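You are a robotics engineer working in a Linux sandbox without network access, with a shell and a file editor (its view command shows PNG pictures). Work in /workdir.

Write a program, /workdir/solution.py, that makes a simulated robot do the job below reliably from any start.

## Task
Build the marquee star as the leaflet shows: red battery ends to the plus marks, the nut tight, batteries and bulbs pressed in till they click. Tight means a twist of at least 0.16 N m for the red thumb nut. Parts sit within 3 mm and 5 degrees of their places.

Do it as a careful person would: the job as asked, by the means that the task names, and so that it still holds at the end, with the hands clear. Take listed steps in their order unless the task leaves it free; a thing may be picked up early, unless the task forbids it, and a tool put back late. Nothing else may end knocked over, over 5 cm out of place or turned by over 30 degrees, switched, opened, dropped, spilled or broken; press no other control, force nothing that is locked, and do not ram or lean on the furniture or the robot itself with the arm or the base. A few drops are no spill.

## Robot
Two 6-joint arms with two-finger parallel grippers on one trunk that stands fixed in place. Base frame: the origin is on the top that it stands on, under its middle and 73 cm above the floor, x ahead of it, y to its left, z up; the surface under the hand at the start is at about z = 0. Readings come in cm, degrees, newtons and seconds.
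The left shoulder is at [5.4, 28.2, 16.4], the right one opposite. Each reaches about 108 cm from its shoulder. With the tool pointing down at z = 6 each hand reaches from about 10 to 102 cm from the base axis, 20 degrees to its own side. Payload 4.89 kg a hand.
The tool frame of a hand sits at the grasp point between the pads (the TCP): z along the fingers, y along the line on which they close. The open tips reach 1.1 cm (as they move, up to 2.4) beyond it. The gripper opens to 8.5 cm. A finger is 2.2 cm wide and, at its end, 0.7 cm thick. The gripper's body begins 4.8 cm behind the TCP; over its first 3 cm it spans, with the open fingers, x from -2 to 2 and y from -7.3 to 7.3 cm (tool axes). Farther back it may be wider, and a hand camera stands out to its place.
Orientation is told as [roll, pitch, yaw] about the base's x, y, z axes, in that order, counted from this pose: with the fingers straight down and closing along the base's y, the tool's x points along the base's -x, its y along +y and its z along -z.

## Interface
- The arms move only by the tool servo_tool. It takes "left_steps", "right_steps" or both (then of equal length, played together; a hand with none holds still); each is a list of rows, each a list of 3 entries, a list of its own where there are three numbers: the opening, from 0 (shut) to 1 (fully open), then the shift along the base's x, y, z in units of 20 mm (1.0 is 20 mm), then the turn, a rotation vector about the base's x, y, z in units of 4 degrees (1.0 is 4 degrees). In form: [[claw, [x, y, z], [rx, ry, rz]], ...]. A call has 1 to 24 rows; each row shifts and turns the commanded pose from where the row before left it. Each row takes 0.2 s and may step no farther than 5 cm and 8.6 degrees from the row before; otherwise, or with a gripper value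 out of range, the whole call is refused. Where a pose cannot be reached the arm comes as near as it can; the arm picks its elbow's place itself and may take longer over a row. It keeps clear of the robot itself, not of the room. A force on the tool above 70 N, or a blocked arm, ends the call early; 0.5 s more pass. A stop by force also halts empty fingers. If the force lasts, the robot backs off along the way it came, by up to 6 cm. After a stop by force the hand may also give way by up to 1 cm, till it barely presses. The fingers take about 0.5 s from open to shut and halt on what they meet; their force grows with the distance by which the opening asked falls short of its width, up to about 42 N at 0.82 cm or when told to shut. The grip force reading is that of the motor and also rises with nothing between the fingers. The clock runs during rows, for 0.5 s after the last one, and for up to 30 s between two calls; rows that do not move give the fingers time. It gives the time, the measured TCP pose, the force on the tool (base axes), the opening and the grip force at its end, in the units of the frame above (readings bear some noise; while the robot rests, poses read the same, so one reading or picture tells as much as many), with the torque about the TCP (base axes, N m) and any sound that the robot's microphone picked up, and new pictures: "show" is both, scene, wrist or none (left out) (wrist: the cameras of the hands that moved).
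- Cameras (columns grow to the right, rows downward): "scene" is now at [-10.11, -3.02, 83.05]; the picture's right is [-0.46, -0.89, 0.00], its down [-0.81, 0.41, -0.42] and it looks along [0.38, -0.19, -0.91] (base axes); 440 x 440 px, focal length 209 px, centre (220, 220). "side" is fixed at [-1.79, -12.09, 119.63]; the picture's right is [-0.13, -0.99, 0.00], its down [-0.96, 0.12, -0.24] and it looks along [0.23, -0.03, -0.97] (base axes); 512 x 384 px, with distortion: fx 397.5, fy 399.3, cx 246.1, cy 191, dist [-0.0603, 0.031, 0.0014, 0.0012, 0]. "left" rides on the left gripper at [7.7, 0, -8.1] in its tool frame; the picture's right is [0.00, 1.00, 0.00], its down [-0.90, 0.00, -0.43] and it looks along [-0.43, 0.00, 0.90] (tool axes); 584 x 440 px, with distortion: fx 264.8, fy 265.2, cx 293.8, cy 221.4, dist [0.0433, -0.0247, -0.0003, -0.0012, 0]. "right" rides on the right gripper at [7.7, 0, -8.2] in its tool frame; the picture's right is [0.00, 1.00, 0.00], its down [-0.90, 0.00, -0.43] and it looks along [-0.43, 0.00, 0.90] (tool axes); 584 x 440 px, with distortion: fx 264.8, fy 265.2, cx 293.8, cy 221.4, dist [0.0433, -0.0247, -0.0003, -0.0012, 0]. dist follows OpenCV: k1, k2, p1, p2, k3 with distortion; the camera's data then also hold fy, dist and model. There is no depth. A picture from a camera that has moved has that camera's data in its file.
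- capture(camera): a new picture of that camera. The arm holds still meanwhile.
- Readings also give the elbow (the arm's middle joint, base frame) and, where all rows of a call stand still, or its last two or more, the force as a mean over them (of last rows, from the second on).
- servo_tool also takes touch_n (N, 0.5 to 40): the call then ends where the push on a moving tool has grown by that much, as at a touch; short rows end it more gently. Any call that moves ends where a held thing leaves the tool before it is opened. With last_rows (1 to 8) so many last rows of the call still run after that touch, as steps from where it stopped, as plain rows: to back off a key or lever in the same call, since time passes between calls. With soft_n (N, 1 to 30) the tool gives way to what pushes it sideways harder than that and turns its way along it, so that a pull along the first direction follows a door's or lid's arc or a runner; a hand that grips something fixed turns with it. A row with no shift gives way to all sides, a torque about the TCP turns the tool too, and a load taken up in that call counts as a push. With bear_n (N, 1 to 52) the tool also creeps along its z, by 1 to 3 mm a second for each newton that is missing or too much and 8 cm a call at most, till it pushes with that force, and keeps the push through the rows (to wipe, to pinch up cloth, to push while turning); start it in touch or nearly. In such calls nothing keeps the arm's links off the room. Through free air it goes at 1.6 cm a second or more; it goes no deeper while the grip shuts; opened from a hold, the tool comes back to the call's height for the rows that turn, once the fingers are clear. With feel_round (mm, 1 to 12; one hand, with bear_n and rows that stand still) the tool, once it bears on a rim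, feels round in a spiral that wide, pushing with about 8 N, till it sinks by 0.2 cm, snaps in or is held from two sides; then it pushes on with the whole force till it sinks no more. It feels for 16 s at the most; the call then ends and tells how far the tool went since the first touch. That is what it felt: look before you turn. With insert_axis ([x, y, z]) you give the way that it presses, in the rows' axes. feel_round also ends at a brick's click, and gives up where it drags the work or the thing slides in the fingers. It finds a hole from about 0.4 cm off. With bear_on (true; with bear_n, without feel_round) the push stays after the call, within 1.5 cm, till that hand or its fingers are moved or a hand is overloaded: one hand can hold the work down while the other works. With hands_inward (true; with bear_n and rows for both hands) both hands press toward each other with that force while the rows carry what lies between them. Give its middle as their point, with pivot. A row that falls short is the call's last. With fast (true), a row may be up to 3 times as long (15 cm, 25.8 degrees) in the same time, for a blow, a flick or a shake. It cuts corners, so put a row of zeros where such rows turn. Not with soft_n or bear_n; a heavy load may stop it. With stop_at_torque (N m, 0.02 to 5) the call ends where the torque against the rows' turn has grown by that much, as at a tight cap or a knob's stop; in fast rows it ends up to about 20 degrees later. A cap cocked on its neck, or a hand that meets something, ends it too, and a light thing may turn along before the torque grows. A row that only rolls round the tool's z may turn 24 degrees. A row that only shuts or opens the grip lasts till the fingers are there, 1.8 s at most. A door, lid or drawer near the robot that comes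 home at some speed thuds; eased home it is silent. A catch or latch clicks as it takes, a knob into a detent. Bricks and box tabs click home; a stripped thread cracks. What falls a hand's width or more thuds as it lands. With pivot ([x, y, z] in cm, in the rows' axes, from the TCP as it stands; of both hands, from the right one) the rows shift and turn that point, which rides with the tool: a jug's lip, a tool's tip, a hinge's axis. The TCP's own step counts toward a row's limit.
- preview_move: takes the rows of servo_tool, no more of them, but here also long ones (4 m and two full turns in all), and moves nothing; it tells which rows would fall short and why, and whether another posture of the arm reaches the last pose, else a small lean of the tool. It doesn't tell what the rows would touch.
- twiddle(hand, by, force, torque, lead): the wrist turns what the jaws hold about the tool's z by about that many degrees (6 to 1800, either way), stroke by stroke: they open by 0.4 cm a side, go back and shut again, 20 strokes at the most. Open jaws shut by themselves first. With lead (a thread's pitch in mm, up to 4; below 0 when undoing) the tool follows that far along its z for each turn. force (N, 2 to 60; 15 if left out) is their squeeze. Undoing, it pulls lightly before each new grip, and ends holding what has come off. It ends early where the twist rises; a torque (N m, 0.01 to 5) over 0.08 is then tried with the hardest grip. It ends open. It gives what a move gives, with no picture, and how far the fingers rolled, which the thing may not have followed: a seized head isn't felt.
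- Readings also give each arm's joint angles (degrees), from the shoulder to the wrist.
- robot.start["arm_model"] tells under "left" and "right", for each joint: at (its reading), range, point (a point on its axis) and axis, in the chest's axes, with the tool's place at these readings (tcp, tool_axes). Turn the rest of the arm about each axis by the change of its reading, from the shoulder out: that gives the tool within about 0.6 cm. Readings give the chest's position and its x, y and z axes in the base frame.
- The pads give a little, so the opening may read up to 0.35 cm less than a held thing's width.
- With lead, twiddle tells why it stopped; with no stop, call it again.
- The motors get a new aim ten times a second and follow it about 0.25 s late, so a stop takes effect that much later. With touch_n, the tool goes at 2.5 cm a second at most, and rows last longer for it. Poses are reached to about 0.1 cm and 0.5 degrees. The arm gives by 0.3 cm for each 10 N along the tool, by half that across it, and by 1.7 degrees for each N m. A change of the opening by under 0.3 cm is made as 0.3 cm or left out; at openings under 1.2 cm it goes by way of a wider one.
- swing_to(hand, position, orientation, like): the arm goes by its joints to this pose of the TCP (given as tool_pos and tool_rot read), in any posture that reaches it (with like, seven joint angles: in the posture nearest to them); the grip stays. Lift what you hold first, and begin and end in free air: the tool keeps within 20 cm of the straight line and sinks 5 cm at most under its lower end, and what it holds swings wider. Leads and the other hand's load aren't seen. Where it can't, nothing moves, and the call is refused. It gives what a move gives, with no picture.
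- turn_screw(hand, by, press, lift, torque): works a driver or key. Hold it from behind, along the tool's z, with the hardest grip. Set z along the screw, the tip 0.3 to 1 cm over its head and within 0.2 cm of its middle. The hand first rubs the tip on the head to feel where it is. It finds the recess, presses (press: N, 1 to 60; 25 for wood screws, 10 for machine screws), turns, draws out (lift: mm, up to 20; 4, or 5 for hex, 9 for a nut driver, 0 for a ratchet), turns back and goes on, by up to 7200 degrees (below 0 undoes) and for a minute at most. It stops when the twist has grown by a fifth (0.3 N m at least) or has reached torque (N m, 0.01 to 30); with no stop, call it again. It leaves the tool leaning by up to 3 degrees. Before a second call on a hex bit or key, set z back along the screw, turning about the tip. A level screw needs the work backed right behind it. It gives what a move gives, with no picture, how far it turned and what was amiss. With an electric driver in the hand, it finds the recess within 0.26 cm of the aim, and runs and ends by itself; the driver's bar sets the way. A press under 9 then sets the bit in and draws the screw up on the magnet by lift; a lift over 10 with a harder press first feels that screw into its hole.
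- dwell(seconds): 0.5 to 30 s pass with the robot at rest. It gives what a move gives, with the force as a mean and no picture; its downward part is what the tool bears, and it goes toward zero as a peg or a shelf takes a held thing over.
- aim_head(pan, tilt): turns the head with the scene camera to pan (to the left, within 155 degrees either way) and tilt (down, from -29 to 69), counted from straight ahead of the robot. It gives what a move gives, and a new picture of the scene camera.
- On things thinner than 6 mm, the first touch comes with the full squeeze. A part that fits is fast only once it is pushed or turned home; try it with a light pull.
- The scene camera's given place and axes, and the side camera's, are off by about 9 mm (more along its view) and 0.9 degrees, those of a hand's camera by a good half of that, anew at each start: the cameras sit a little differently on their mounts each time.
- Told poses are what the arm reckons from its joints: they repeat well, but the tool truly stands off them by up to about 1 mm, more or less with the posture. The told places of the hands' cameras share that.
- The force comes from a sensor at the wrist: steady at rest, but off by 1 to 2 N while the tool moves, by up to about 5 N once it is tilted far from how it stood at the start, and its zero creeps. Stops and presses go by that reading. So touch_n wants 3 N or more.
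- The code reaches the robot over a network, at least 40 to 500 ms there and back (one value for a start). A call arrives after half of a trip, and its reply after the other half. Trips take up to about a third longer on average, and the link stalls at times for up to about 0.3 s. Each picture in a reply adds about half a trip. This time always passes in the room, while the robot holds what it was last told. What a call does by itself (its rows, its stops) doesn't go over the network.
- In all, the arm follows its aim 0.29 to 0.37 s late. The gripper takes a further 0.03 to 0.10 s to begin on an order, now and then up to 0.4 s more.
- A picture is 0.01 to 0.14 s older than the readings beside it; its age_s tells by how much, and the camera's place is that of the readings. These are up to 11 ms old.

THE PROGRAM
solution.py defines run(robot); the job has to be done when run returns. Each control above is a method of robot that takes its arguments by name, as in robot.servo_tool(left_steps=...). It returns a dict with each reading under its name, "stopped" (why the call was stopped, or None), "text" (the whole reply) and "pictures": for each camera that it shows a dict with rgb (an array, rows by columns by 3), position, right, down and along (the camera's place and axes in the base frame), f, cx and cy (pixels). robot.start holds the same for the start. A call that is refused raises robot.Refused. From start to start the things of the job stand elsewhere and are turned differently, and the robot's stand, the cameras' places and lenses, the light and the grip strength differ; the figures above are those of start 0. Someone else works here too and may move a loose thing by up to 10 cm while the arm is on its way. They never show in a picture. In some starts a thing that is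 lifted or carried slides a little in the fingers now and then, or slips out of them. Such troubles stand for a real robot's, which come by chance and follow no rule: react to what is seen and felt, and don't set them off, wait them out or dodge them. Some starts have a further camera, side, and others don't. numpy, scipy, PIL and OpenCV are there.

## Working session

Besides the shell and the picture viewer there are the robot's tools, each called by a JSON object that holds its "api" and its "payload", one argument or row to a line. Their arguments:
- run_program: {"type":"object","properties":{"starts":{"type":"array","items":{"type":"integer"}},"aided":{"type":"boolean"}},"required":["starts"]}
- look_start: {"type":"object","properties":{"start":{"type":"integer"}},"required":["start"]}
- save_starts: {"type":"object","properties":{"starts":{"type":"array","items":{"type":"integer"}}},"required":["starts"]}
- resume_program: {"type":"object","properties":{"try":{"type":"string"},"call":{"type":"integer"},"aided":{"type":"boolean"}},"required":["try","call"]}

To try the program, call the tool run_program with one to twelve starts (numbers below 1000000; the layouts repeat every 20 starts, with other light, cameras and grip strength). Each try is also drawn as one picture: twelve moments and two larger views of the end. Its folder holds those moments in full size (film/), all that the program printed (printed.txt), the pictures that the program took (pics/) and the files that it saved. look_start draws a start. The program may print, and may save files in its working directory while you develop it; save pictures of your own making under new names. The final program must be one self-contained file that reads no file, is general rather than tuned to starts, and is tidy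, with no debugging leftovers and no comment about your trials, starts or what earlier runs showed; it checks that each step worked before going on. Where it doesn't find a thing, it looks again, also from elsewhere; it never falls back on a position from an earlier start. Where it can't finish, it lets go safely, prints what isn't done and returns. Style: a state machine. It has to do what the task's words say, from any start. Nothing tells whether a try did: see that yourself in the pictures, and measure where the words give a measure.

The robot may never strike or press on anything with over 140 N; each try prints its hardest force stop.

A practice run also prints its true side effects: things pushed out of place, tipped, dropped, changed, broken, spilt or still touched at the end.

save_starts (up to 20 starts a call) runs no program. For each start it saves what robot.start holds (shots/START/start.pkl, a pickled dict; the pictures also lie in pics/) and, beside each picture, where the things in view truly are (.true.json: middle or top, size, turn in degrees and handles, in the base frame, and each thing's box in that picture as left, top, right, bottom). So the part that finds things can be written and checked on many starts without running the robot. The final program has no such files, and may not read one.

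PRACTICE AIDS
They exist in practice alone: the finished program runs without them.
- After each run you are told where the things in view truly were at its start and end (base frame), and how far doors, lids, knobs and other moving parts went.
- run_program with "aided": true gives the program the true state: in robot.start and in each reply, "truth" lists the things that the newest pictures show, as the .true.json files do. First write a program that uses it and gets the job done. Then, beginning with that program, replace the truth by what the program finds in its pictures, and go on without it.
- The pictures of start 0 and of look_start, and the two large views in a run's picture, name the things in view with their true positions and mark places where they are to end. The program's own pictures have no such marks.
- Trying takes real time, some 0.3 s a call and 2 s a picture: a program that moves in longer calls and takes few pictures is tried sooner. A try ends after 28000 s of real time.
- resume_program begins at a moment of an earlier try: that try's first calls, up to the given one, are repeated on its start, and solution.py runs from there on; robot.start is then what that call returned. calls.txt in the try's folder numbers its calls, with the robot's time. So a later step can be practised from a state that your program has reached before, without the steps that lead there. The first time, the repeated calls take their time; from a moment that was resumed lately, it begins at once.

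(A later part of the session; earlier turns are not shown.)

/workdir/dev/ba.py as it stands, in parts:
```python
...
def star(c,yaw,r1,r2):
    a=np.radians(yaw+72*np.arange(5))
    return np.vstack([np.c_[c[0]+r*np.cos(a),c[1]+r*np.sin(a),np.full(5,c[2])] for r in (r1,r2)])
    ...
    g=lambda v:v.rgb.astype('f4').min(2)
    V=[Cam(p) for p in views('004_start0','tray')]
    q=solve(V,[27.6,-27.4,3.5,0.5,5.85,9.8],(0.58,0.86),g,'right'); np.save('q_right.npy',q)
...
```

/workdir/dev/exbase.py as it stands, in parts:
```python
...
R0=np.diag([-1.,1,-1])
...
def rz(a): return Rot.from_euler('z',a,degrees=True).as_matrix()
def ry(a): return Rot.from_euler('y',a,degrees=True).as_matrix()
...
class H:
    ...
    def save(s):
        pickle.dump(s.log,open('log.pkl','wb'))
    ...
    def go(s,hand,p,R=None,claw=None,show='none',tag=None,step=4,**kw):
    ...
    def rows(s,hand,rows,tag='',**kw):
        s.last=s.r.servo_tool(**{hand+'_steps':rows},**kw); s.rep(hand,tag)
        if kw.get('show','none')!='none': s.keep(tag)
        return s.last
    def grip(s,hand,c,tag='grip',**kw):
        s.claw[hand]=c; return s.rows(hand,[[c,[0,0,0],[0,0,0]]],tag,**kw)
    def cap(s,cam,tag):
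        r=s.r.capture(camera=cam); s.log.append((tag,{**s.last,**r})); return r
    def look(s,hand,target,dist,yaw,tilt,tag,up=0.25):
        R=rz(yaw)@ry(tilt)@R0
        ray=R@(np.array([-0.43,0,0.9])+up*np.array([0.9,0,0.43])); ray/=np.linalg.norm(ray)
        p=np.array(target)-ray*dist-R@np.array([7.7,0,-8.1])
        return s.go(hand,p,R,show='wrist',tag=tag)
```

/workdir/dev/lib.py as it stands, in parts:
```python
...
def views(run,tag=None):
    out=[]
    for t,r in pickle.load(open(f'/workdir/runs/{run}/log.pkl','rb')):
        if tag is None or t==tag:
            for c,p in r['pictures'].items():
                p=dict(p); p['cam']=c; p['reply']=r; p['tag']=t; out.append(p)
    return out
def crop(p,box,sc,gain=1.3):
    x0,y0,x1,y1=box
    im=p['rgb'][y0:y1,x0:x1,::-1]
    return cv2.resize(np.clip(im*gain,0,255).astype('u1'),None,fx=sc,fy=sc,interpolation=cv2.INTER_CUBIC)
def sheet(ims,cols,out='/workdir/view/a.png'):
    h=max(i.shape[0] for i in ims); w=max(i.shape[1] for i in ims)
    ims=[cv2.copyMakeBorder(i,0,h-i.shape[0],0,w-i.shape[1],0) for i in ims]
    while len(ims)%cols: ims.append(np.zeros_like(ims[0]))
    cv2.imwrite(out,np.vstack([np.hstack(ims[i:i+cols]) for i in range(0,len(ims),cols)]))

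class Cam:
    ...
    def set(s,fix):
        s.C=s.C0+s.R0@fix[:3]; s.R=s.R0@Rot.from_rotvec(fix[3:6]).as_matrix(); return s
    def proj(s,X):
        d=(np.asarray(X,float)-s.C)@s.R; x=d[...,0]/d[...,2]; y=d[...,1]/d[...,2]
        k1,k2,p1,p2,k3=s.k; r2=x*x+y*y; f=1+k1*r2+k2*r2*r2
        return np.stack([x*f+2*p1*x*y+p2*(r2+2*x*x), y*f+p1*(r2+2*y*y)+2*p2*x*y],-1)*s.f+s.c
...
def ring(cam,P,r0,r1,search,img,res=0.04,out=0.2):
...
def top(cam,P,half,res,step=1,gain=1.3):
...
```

View /workdir/view/a.png

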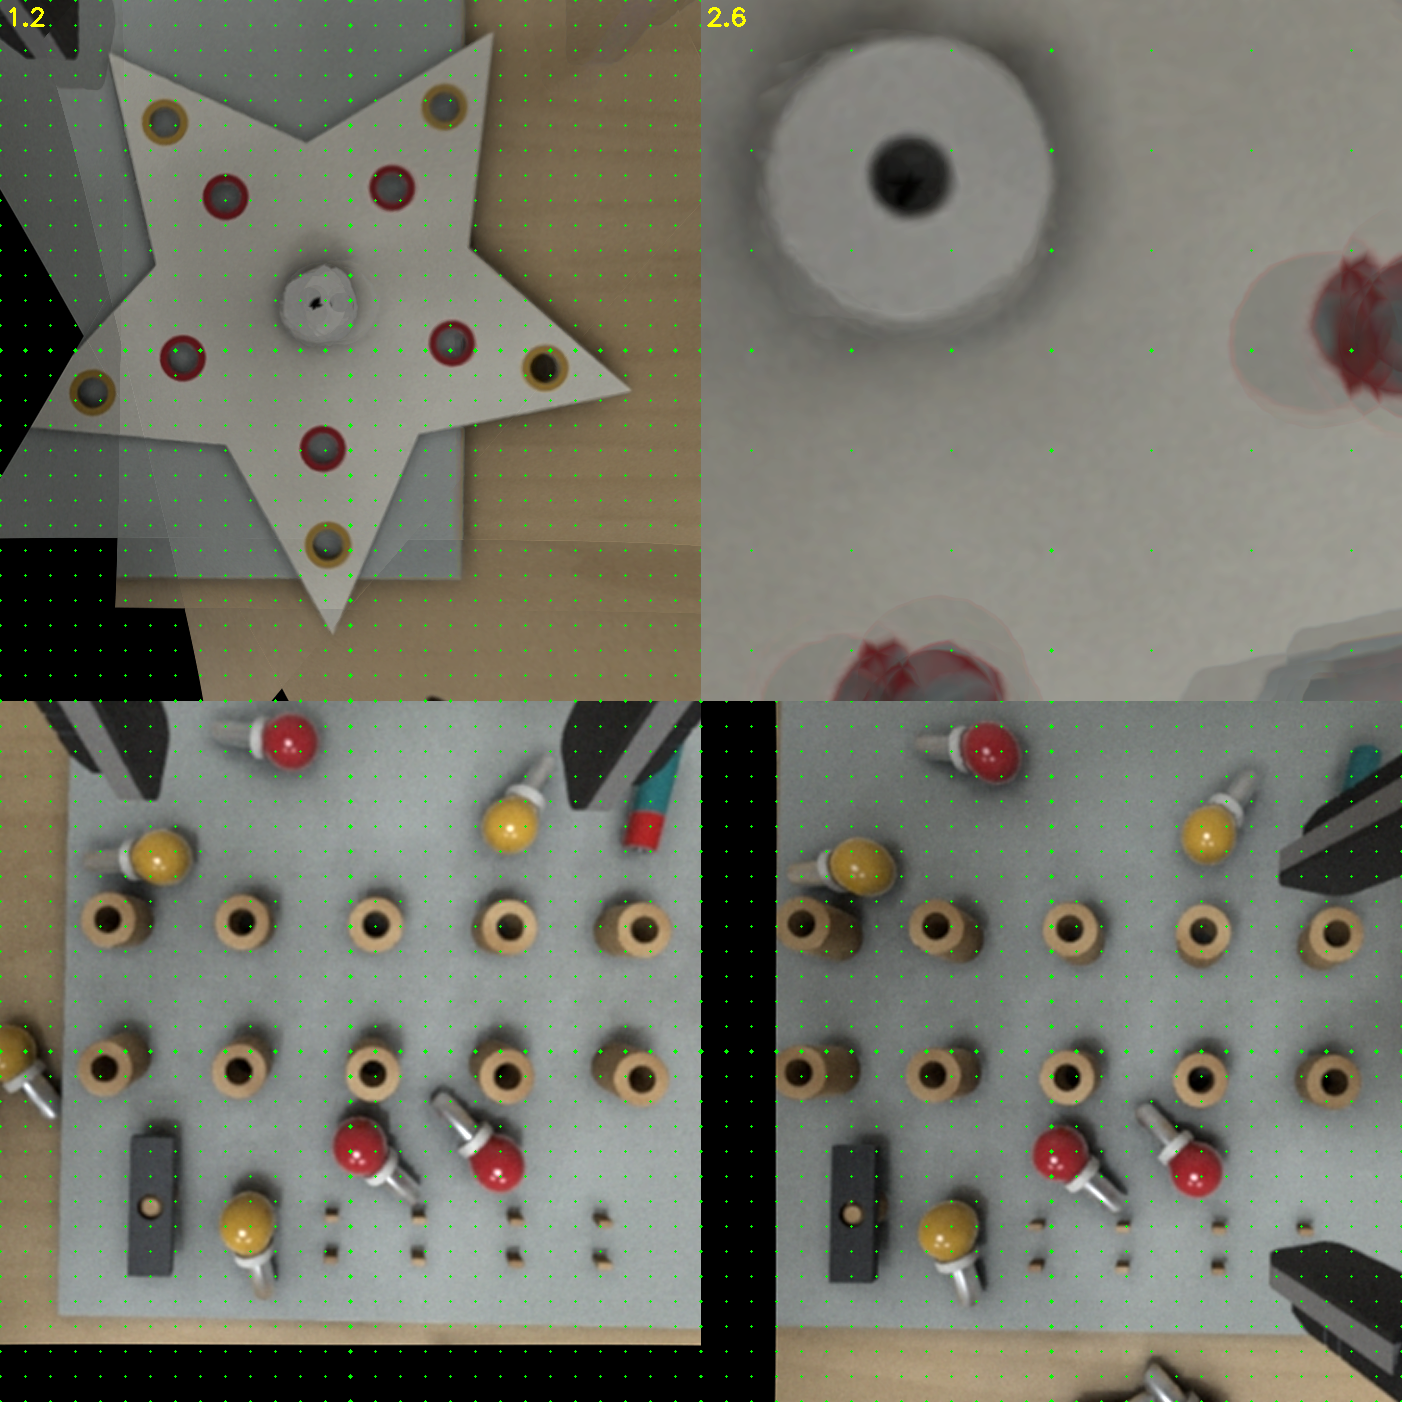

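```bash
cd /workdir/dev; cat > m3.py <<'E'
from lib import *
from ba import *
np.set_printoptions(suppress=True,precision=3)
L=[Cam(p) for p in views('004_start0','cups')]; LT=[Cam(p) for p in views('004_start0','trayL')]
def cups(q):
    g=np.array([(i*q[4],j*q[5]) for i in(0,1) for j in range(5)]); a=np.radians(q[3])
    return np.c_[q[:2]+g@np.array([[np.cos(a),np.sin(a)],[-np.sin(a),np.cos(a)]]),np.full(10,q[2])]
q=np.r_[np.zeros(6),26,-9.5,3.2,-0.5,5.9,5.3,28.12,-27.15,3.31,-0.1]
for search in(1.2,.4):
    obs=[];obt=[]
    for v in L:
        v.set(q[:6])
        for k,P in enumerate(cups(q[6:12])):
            uv,s=ring(v,P,.55,1.05,search,v.rgb[...,0].astype('f4'),out=0.1)
            if uv is not None and s>0.7: obs.append((v,k,uv))
    for v in LT:
        v.set(q[:6])
        for k,P in enumerate(star(q[12:15],q[15],5.654,9.491)):
            uv,s=ring(v,P,.58,.86,search,v.rgb.min(2).astype('f4'))
            if uv is not None and s>0.65: obt.append((v,k,uv))
    def res(q):
        for v in L+LT: v.set(q[:6])
        X=cups(q[6:12]); Y=star(q[12:15],q[15],5.654,9.491)
        return np.concatenate([v.proj(X[k])-uv for v,k,uv in obs]+[v.proj(Y[k])-uv for v,k,uv in obt])
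    r=least_squares(res,q,loss='soft_l1',f_scale=.5); q=r.x; print(len(obs),len(obt),np.std(r.fun),q[:3],np.degrees(q[3:6]),q[6:])
np.save('q_left.npy',q)
def med(V,cc,z,half=6,res=0.02):
    S=np.median([v.plane([*cc,z],half,res) for v in V],0)
    class F: 
        def plane(s,*a): return S
    im=top(F(),None,half,res); cv2.putText(im,str(z),(5,25),0,0.8,(0,255,255),2); return im
sheet([med(L,(24,2),0.9,13,0.03),med(L,(24,2),2.1,13,0.03)],2)
E
python3 m3.py; cd ..; cat dev/exbase.py - > solution.py <<'E'
def run(robot):
    h=H(robot)
    # side views of the right gripper from the left camera
    h.go('right',[35,-10,20],[0,0,90])
    h.go('left',[35,25,25],[0,0,0])
    for yaw,lab in ((90,'gx'),(0,'gy')):
        h.go('right',[35,-10,20],[0,0,yaw])
        R=rz(-90)@ry(-55)@R0
        ray=R@(np.array([-0.43,0,0.9])+.35*np.array([0.9,0,0.43])); ray/=np.linalg.norm(ray)
        h.go('left',np.array([35,-10,24])-ray*24-R@np.array([7.7,0,-8.1]),R)
        for c in ((1,0.5,0.3,0.16,0) if yaw==90 else (1,0.25)):
            h.grip('right',c); h.cap('left',lab); h.cap('right','own')
    h.go('left',[35,30,25],[0,0,0])
    h.go('right',[35,-20,20],[0,0,0],claw=1)
    T=[28.1,-27.15,4]
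    for yaw,tilt in ((90,-35),(0,-35)):
        h.look('right',T,20,yaw,tilt,'stud',up=0.2)
    h.go('right',[35,-20,20],[0,0,0],claw=1)
    h.go('right',[40,-45,8],[0,0,0],claw=1)
    for c in (1,0.5,0.3,0.16,0):
        h.go('right',[40,-45,4.2],[0,0,0],claw=c)
        h.grip('right',c)
        h.rows('right',[[c,[0,0,-0.1],[0,0,0]]]*14,'touch',touch_n=4)
        h.rows('right',[[c,[0,0,0],[0,0,0]]]*2,'still')
        h.rows('right',[[c,[0,0,0.5],[0,0,0]]],'up1')
    h.go('right',[35,-40,25],[0,0,0],claw=1)
    for t,d,yaw,tilt in (([47.9,1.5,1.4],14,0,10),([47.9,1.5,1.4],16,0,-30),([45.6,14,1.6],14,0,10),([45.6,14,1.6],16,0,-30),([40.1,6.1,1.8],13,0,15),([40.1,6.1,1.8],16,0,-30),([20.2,10.5,1.9],16,-90,-30),([38,-10.6,1.6],14,0,15)):
        h.look('left',t,d+3,yaw,tilt,'part',up=0.1)
    h.look('left',[55,-10,10],35,-50,-20,'leaf',up=0.1)
    h.look('left',[55,-10,10],35,-90,-10,'leaf',up=0.1)
    h.go('left',[35,20,25],[0,0,0])
    h.look('left',[8,0,3],30,0,30,'mast',up=0.3)
    h.look('left',[8,0,3],30,-90,0,'mast',up=0.3)
    h.save()
E
```

```text
66 40 0.30919759071271863 [ 0.231  0.074 -0.549] [-0.161  0.097 -0.803] [ 26.102  -9.574   3.179  -0.282   6.059   5.45   28.128 -26.97    3.298
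  -0.304]
66 40 0.30964620161276546 [ 0.235  0.071 -0.537] [-0.162  0.094 -0.83 ] [ 26.11   -9.567   3.171  -0.252   6.058   5.446  28.131 -26.972   3.289
  -0.282]
```

View /workdir/view/a.png

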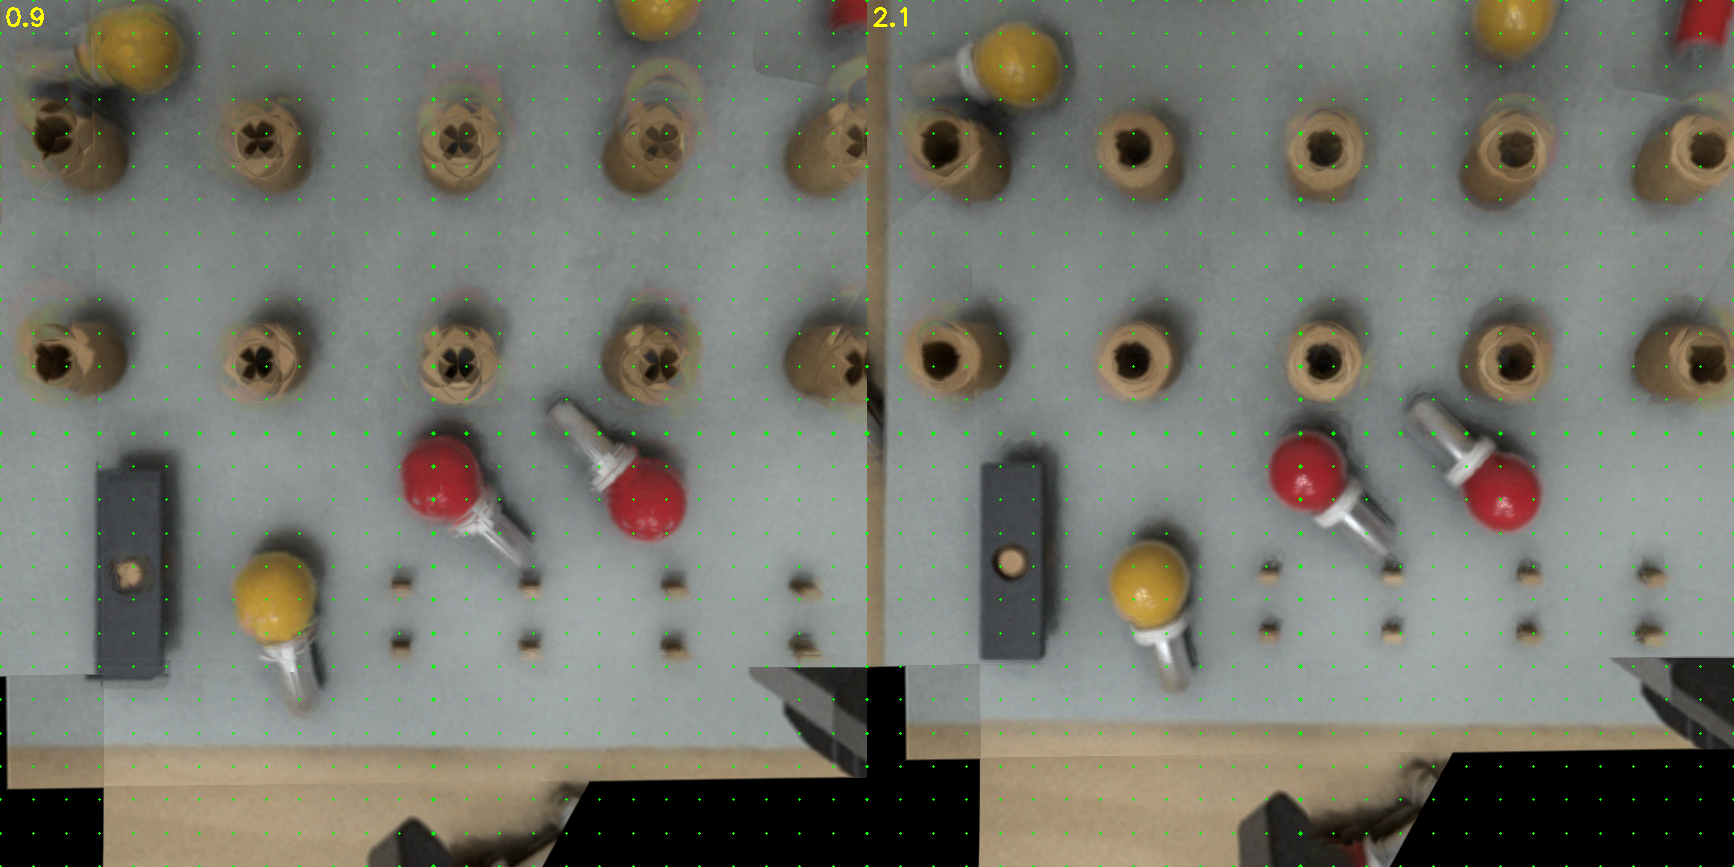

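{"api": "run_program", "payload": {
  "starts": [0],
  "aided": true
}}

```text
start 0: the program ran to its end; ended at 125 s after 72 calls; force stops 0; side effects: none; picture: runs/005_start0/film.png
truly, at the start (base frame, cm): battery keeper middle [20.2, 10.5, 1.9], turned -90.0 degrees; star face middle [24.4, -63.1, 1.8], turned 93.0 degrees; glitter rosette middle [47.9, 1.5, 1.4], turned -110.0 degrees; teal battery middle [38.0, -10.6, 1.6], turned 167.0 degrees; teal battery middle [22.5, 20.5, 0.7], turned -47.0 degrees; red thumb nut middle [45.6, 14.0, 1.6], turned -40.0 degrees; red bulb middle [11.2, -3.7, 0.9], turned -80.0 degrees; red bulb middle [22.1, 0.9, 1.8], turned 172.0 degrees; red bulb middle [23.2, -3.2, 1.8], turned 99.0 degrees; red bulb middle [40.1, 6.1, 1.8], turned 25.0 degrees; red bulb middle [10.4, -0.3, 0.9], turned 39.0 degrees; gold bulb middle [37.5, -4.9, 1.8], turned -113.0 degrees; gold bulb middle [25.4, 16.7, 0.9], turned 161.0 degrees; gold bulb middle [35.5, 22.7, 0.9], turned -175.0 degrees; gold bulb middle [18.5, 6.2, 1.8], turned 144.0 degrees; gold bulb middle [34.8, 11.5, 1.8], turned 174.0 degrees
truly, at the end (base frame, cm): battery keeper middle [20.2, 10.5, 1.9], turned -90.0 degrees; star face middle [24.4, -63.1, 1.8], turned 93.0 degrees; glitter rosette middle [47.9, 1.5, 1.4], turned -110.0 degrees; teal battery middle [38.0, -10.6, 1.6], turned 167.0 degrees; teal battery middle [22.5, 20.5, 0.7], turned -47.0 degrees; red thumb nut middle [45.6, 14.0, 1.6], turned -40.0 degrees; red bulb middle [11.2, -3.7, 0.9], turned -80.0 degrees; red bulb middle [22.1, 0.9, 1.8], turned 172.0 degrees; red bulb middle [23.2, -3.2, 1.8], turned 99.0 degrees; red bulb middle [40.1, 6.1, 1.8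], turned 25.0 degrees; red bulb middle [10.4, -0.3, 0.9], turned 39.0 degrees; gold bulb middle [37.5, -4.9, 1.8], turned -113.0 degrees; gold bulb middle [25.4, 16.7, 0.9], turned 161.0 degrees; gold bulb middle [35.5, 22.7, 0.9], turned -175.0 degrees; gold bulb middle [18.5, 6.2, 1.8], turned 144.0 degrees; gold bulb middle [34.8, 11.5, 1.8], turned 174.0 degrees
 [0.0, -0.1, -0.3] F [0.0, -0.3, 0.0] M [0.04, -0.01, 0.0] w 0.0 31.8 None {}
grip right t 81.3 [40.09, -45.02, 4.3] [0.0, -0.1, -0.3] F [0.1, -0.2, -0.1] M [0.04, 0.01, 0.0] w 0.0 32.1 None {}
touch right t 83.6 [40.1, -45.02, 3.29] [0.0, 0.0, -0.3] F [0.4, -0.5, 1.0] M [0.07, 0.04, 0.02] w 0.0 32.4 stopped in row 8 (right hand): the force on the tool changed by as much as was asked; the commanded pose now lies on the row's line, as far along as the tool got {'stopped in row 8 (right hand)': "the force on the tool changed by as much as was asked; the commanded pose now lies on the row's line, as far along as the tool got"}
still right t 85.0 [40.1, -45.02, 3.29] [0.0, -0.1, -0.3] F [0.1, -0.4, 0.4] M [0.04, 0.0, 0.03] w 0.0 32.1 None {}
up1 right t 86.2 [40.01, -45.0, 4.27] [0.0, 0.0, -0.3] F [0.2, 0.3, -0.5] M [-0.03, 0.03, 0.0] w 0.0 31.9 None {}
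 right t 88.4 [35.04, -40.01, 25.02] [0.0, 0.0, 0.1] F [0.2, -0.2, -0.1] M [0.03, 0.02, -0.02] w 8.53 0.1 None {}
part left t 91.4 [51.08, 1.52, 8.84] [0.3, 10.0, 0.2] F [0.9, 0.6, -0.1] M [-0.1, 0.13, 0.03] w 8.53 0.1 None {}
part left t 93.9 [44.25, 1.59, 10.48] [-0.4, -30.0, -0.1] F [-0.1, -0.4, 0.4] M [0.04, 0.03, 0.01] w 8.53 0.1 None {}
part left t 96.3 [48.86, 13.94, 9.08] [-0.1, 10.0, -0.1] F [1.1, 0.4, 0.0] M [-0.05, 0.14, 0.01] w 8.53 0.0 None {}
part left t 98.6 [41.74, 13.95, 10.68] [0.3, -30.2, -0.1] F [0.0, -0.6, 0.2] M [0.06, 0.03, 0.03] w 8.53 0.2 None {}
part left t 101.0 [44.08, 6.15, 7.99] [0.0, 15.0, 0.4] F [0.7, 0.9, 0.1] M [-0.13, 0.09, 0.04] w 8.53 0.1 None {}
part left t 103.4 [36.27, 6.09, 10.84] [0.4, -29.9, -0.3] F [-0.3, -0.2, 0.6] M [0.02, 0.01, 0.01] w 8.53 0.1 None {}
part left t 106.3 [24.54, 12.03, 10.88] [0.1, -29.8, -65.5] F [0.8, 1.3, -1.4] M [-0.26, 0.07, -0.09] w 8.53 0.1 None {}
part left t 109.5 [41.99, -10.53, 8.65] [-0.1, 15.0, -0.1] F [0.6, 0.1, 0.0] M [-0.02, 0.07, 0.01] w 8.53 0.1 None {}
leaf left t 112.4 [47.01, -0.59, 31.96] [-0.3, -20.0, -50.0] F [-0.1, 0.9, -0.8] M [-0.17, -0.04, -0.03] w 8.53 0.0 None {}
leaf left t 114.7 [54.97, -1.54, 33.68] [-0.1, -10.1, -90.0] F [0.7, 0.9, -0.7] M [-0.16, 0.08, 0.0] w 8.53 0.1 None {}
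 left t 118.3 [35.05, 19.88, 25.04] [0.3, -0.1, -0.1] F [0.7, -0.1, 0.1] M [0.02, 0.1, 0.01] w 8.53 0.1 None {}
mast left t 120.7 [21.41, -0.01, 20.12] [0.4, 29.9, 0.2] F [1.7, 0.2, -0.6] M [-0.01, 0.25, 0.05] w 8.53 0.1 None {}
mast left t 124.3 [8.03, -3.09, 24.58] [-0.5, 0.3, -89.9] F [1.1, -0.3, 0.3] M [0.04, 0.17, 0.0] w 8.53 0.1 None {}
```

```bash
cd /workdir; grep -E "^(touch|still|up1|grip)" runs/005_start0/printed.txt | cut -c1-125; cd dev; cat > m4.py <<'E'
from lib import *
qr=np.load('q_right.npy'); ql=np.load('q_left.npy')
R0=np.diag([-1.,1,-1])
def side(v,P,A,half,res):
    im=np.clip(255*(v.plane(P,half,res,A=A)[:,:,::-1]/255.)**0.6,0,255).astype('u1').copy()
    n=round(half/res)
    for k in np.arange(-int(half),int(half)+1):
        for m in np.arange(-int(half),int(half)+1):
            cv2.circle(im,(int(n+m/res),int(n+k/res)),1 if k and m else 2,(0,255,0),-1)
    return im
A=np.array([[0,0,-1],[1,0,0],[0,1,0]]).T
ims=[]
for p in views('005_start0','gx'):
    v=Cam(p,ql[:6]); r=p['reply']; P=np.array(r['right_tool_pos']); print(P,r['right_tool_rot'],r['right_grip_width'],v.C)
    ims.append(side(v,P+[0,1.1,4],A,8,0.027))
p=views('005_start0','gy')[1]; v=Cam(p,ql[:6]);  P=np.array(p['reply']['right_tool_pos'])
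ims.append(side(v,P+[0,0,8],A,14,0.047))
sheet(ims,3)
E
python3 m4.py
```

```text
grip right t 11.9 [34.97, -9.98, 19.98] [0.0, 0.1, 90.0] F [0.1, -0.2, 0.2] M [0.04, 0.0, 0.01] w 8.53 0.1 None {}
grip right t 14.4 [34.97, -9.98, 19.98] [0.0, 0.1, 90.0] F [0.1, -0.3, 0.3] M [0.06, -0.01, 0.0] w 4.24 0.0 None {}
grip right t 16.8 [34.97, -9.98, 19.97] [0.0, 0.1, 90.0] F [0.2, -0.4, 0.2] M [0.07, 0.0, 0.01] w 2.57 0.1 None {}
grip right t 19.2 [34.97, -9.98, 19.97] [0.0, 0.1, 90.0] F [-0.1, -0.3, 0.1] M [0.05, -0.04, 0.0] w 1.35 0.1 None {}
grip right t 21.6 [34.97, -9.98, 19.97] [0.0, 0.1, 90.0] F [0.1, -0.3, 0.5] M [0.06, 0.0, 0.0] w 0.0 29.8 None {}
grip right t 28.9 [34.98, -9.98, 19.94] [-0.1, -0.2, -0.1] F [0.0, -0.3, 0.6] M [0.04, -0.03, -0.01] w 8.53 0.0 None {}
grip right t 31.4 [34.98, -9.98, 19.94] [-0.1, -0.2, -0.1] F [0.2, -0.2, 0.3] M [0.04, 0.01, 0.0] w 2.13 0.0 None {}
grip right t 50.1 [40.04, -45.02, 4.17] [-0.4, 0.3, 0.1] F [0.2, 0.0, 0.6] M [0.01, 0.01, 0.01] w 8.53 0.1 None {}
touch right t 53.6 [40.08, -45.03, 2.01] [-0.3, 0.2, 0.1] F [0.4, -0.2, 1.1] M [0.01, 0.01, -0.01] w 8.53 0.1 stopped in row 
still right t 55.0 [40.08, -45.03, 2.02] [-0.3, 0.2, 0.1] F [-0.1, 0.1, 0.9] M [-0.02, -0.02, 0.0] w 8.53 0.0 None {}
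up1 right t 56.2 [40.05, -45.03, 3.0] [-0.4, 0.2, 0.1] F [0.0, 0.1, -0.1] M [-0.01, 0.0, -0.01] w 8.53 0.1 None {}
grip right t 58.6 [39.97, -44.96, 4.25] [0.0, -0.1, -0.3] F [-0.4, -0.2, -0.4] M [0.04, -0.07, -0.01] w 4.32 0.1 None {}
touch right t 61.0 [40.02, -44.97, 3.09] [0.0, 0.0, -0.3] F [0.4, 0.2, 1.2] M [-0.04, 0.01, 0.0] w 4.32 0.0 stopped in row 8 
still right t 62.4 [40.02, -44.97, 3.09] [0.0, -0.1, -0.3] F [0.1, 0.2, 0.8] M [-0.02, 0.02, 0.0] w 4.32 0.1 None {}
up1 right t 63.6 [40.01, -44.97, 4.14] [0.0, -0.1, -0.3] F [0.0, 0.0, -0.6] M [0.01, -0.01, -0.01] w 4.32 0.1 None {}
grip right t 66.8 [40.02, -44.98, 4.14] [0.0, -0.1, 0.2] F [-0.1, 0.0, -0.7] M [-0.01, -0.02, -0.01] w 2.51 0.0 None {}
touch right t 69.0 [40.02, -45.02, 3.3] [0.0, 0.0, 0.2] F [0.5, -0.1, 0.8] M [0.01, 0.03, 0.02] w 2.51 0.0 stopped in row 7 (
still right t 70.5 [40.01, -45.01, 3.3] [0.0, -0.1, 0.2] F [0.3, -0.2, 0.4] M [0.03, 0.03, 0.02] w 2.51 0.0 None {}
up1 right t 71.7 [39.97, -44.99, 4.3] [0.0, -0.1, 0.2] F [0.2, -0.3, -0.8] M [0.05, 0.02, -0.01] w 2.51 0.0 None {}
grip right t 74.1 [39.98, -44.96, 4.2] [0.0, -0.1, 0.2] F [0.0, -0.3, -0.5] M [0.04, -0.02, 0.0] w 1.32 0.1 None {}
touch right t 76.2 [40.03, -45.0, 3.32] [0.0, 0.0, 0.2] F [0.5, -0.1, 0.9] M [0.0, 0.03, 0.01] w 1.32 0.1 stopped in row 7 (r
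still right t 77.7 [40.02, -45.0, 3.33] [0.0, -0.1, 0.2] F [0.3, -0.1, 0.5] M [0.02, 0.03, 0.01] w 1.32 0.1 None {}
up1 right t 78.9 [39.98, -44.99, 4.28] [0.0, -0.1, 0.2] F [0.2, 0.1, -0.1] M [-0.01, 0.01, -0.01] w 1.32 0.0 None {}
grip right t 81.3 [40.09, -45.02, 4.3] [0.0, -0.1, -0.3] F [0.1, -0.2, -0.1] M [0.04, 0.01, 0.0] w 0.0 32.1 None {}
touch right t 83.6 [40.1, -45.02, 3.29] [0.0, 0.0, -0.3] F [0.4, -0.5, 1.0] M [0.07, 0.04, 0.02] w 0.0 32.4 stopped in row 8 
still right t 85.0 [40.1, -45.02, 3.29] [0.0, -0.1, -0.3] F [0.1, -0.4, 0.4] M [0.04, 0.0, 0.03] w 0.0 32.1 None {}
up1 right t 86.2 [40.01, -45.0, 4.27] [0.0, 0.0, -0.3] F [0.2, 0.3, -0.5] M [-0.03, 0.03, 0.0] w 0.0 31.9 None {}
[34.97 -9.98 19.98] [0.0, 0.1, 90.0] 8.53 [35.11435594 11.72768054 35.85040871]
[34.97 -9.98 19.98] [0.0, 0.1, 90.0] 4.24 [35.10425046 11.73772714 35.85041238]
[34.97 -9.98 19.97] [0.0, 0.1, 90.0] 2.57 [35.10425406 11.73772909 35.85040083]
[34.97 -9.98 19.97] [0.0, 0.1, 90.0] 1.35 [35.10425406 11.73772909 35.85040083]
[34.97 -9.98 19.97] [0.0, 0.1, 90.0] 0.0 [35.10425406 11.73772909 35.85040083]
```

View /workdir/view/a.png

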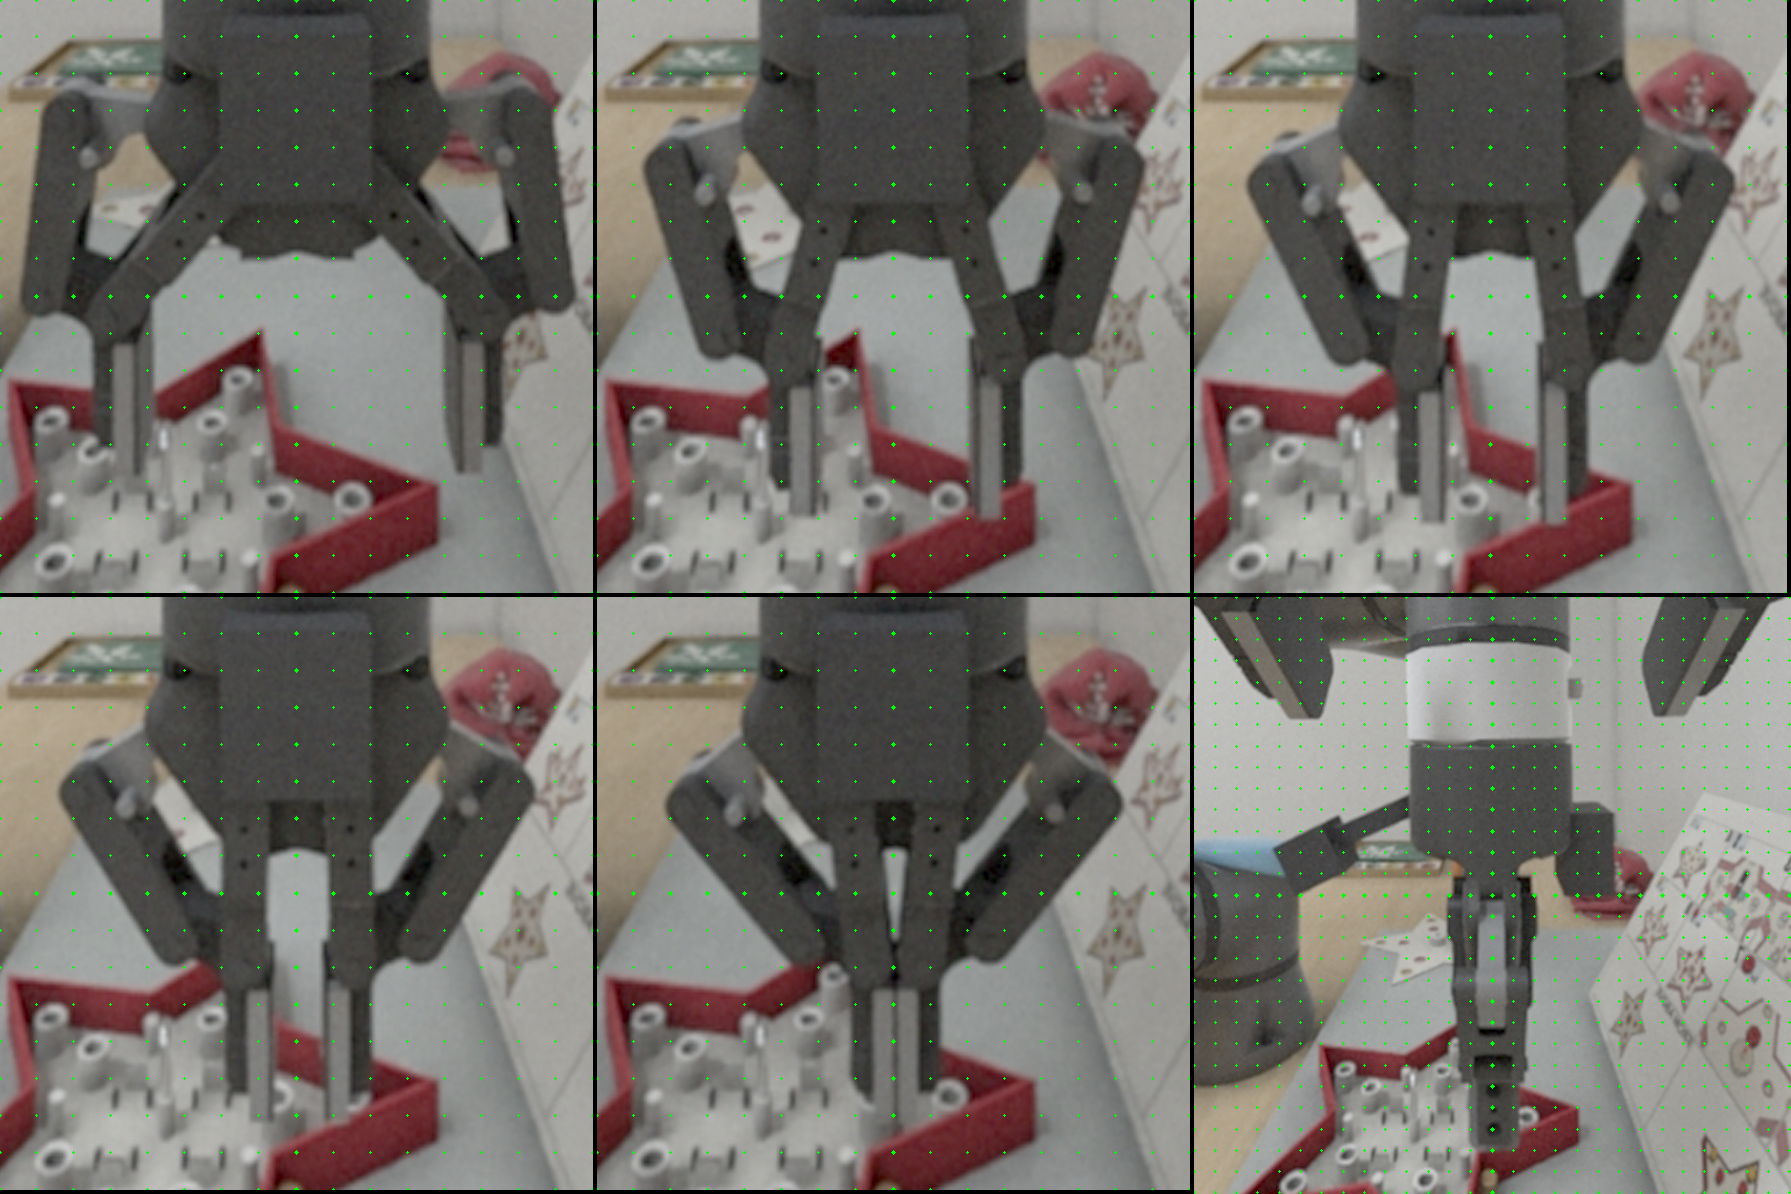

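```bash
cd /workdir/dev; cat >> lib.py <<'E'
def side(v,P,half,res,gam=0.7):
    d=np.array(P)-v.C; d[2]=0; d/=np.linalg.norm(d)
    A=np.array([[0,0,-1],np.cross(d,[0,0,1]),d]).T
    im=np.clip(255*(v.plane(P,half,res,A=A)[:,:,::-1]/255.)**gam,0,255).astype('u1').copy()
    n=round(half/res)
    for k in np.arange(-int(half),int(half)+1):
        for m in np.arange(-int(half),int(half)+1):
            cv2.circle(im,(int(n+m/res),int(n+k/res)),1 if k and m else 2,(0,255,0),-1)
    return im
E
cat > m5.py <<'E'
from lib import *
qr=np.load('q_right.npy'); ql=np.load('q_left.npy')
S=[Cam(p,qr[:6]) for p in views('005_start0','stud')]
P=[Cam(p,ql[:6]) for p in views('005_start0','part')]
r=0.0135
ims=[side(S[0],[28.12,-27.15,4],3.2,r),side(S[1],[28.12,-27.15,4],3.2,r),
 top(P[0],[47.9,1.5,1.8],3.2,r),side(P[1],[47.9,1.5,0.9],3.2,r),top(P[2],[45.6,14,2.2],3.2,r),side(P[3],[45.6,14,0.9],3.2,r),
 top(P[4],[40.1,6.1,1.9],3.2,r),side(P[5],[40.1,6.1,0.9],3.2,r),side(P[6],[20.2,10.5,.9],3.2,r),top(P[7],[38,-10.6,1.6],3.2,r),side(S[0],[30.17,-27.15-2.75,1.3],3.2,r),side(S[1],[30.17,-27.15-1.7,1.3],3.2,r)]
sheet(ims,4)
sheet([crop(p,(0,0,584,440),1.5) for p in views('005_start0','leaf')+views('005_start0','mast')],2,'/workdir/view/b.png')
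E
python3 m5.py
```

```text
(no output)
```

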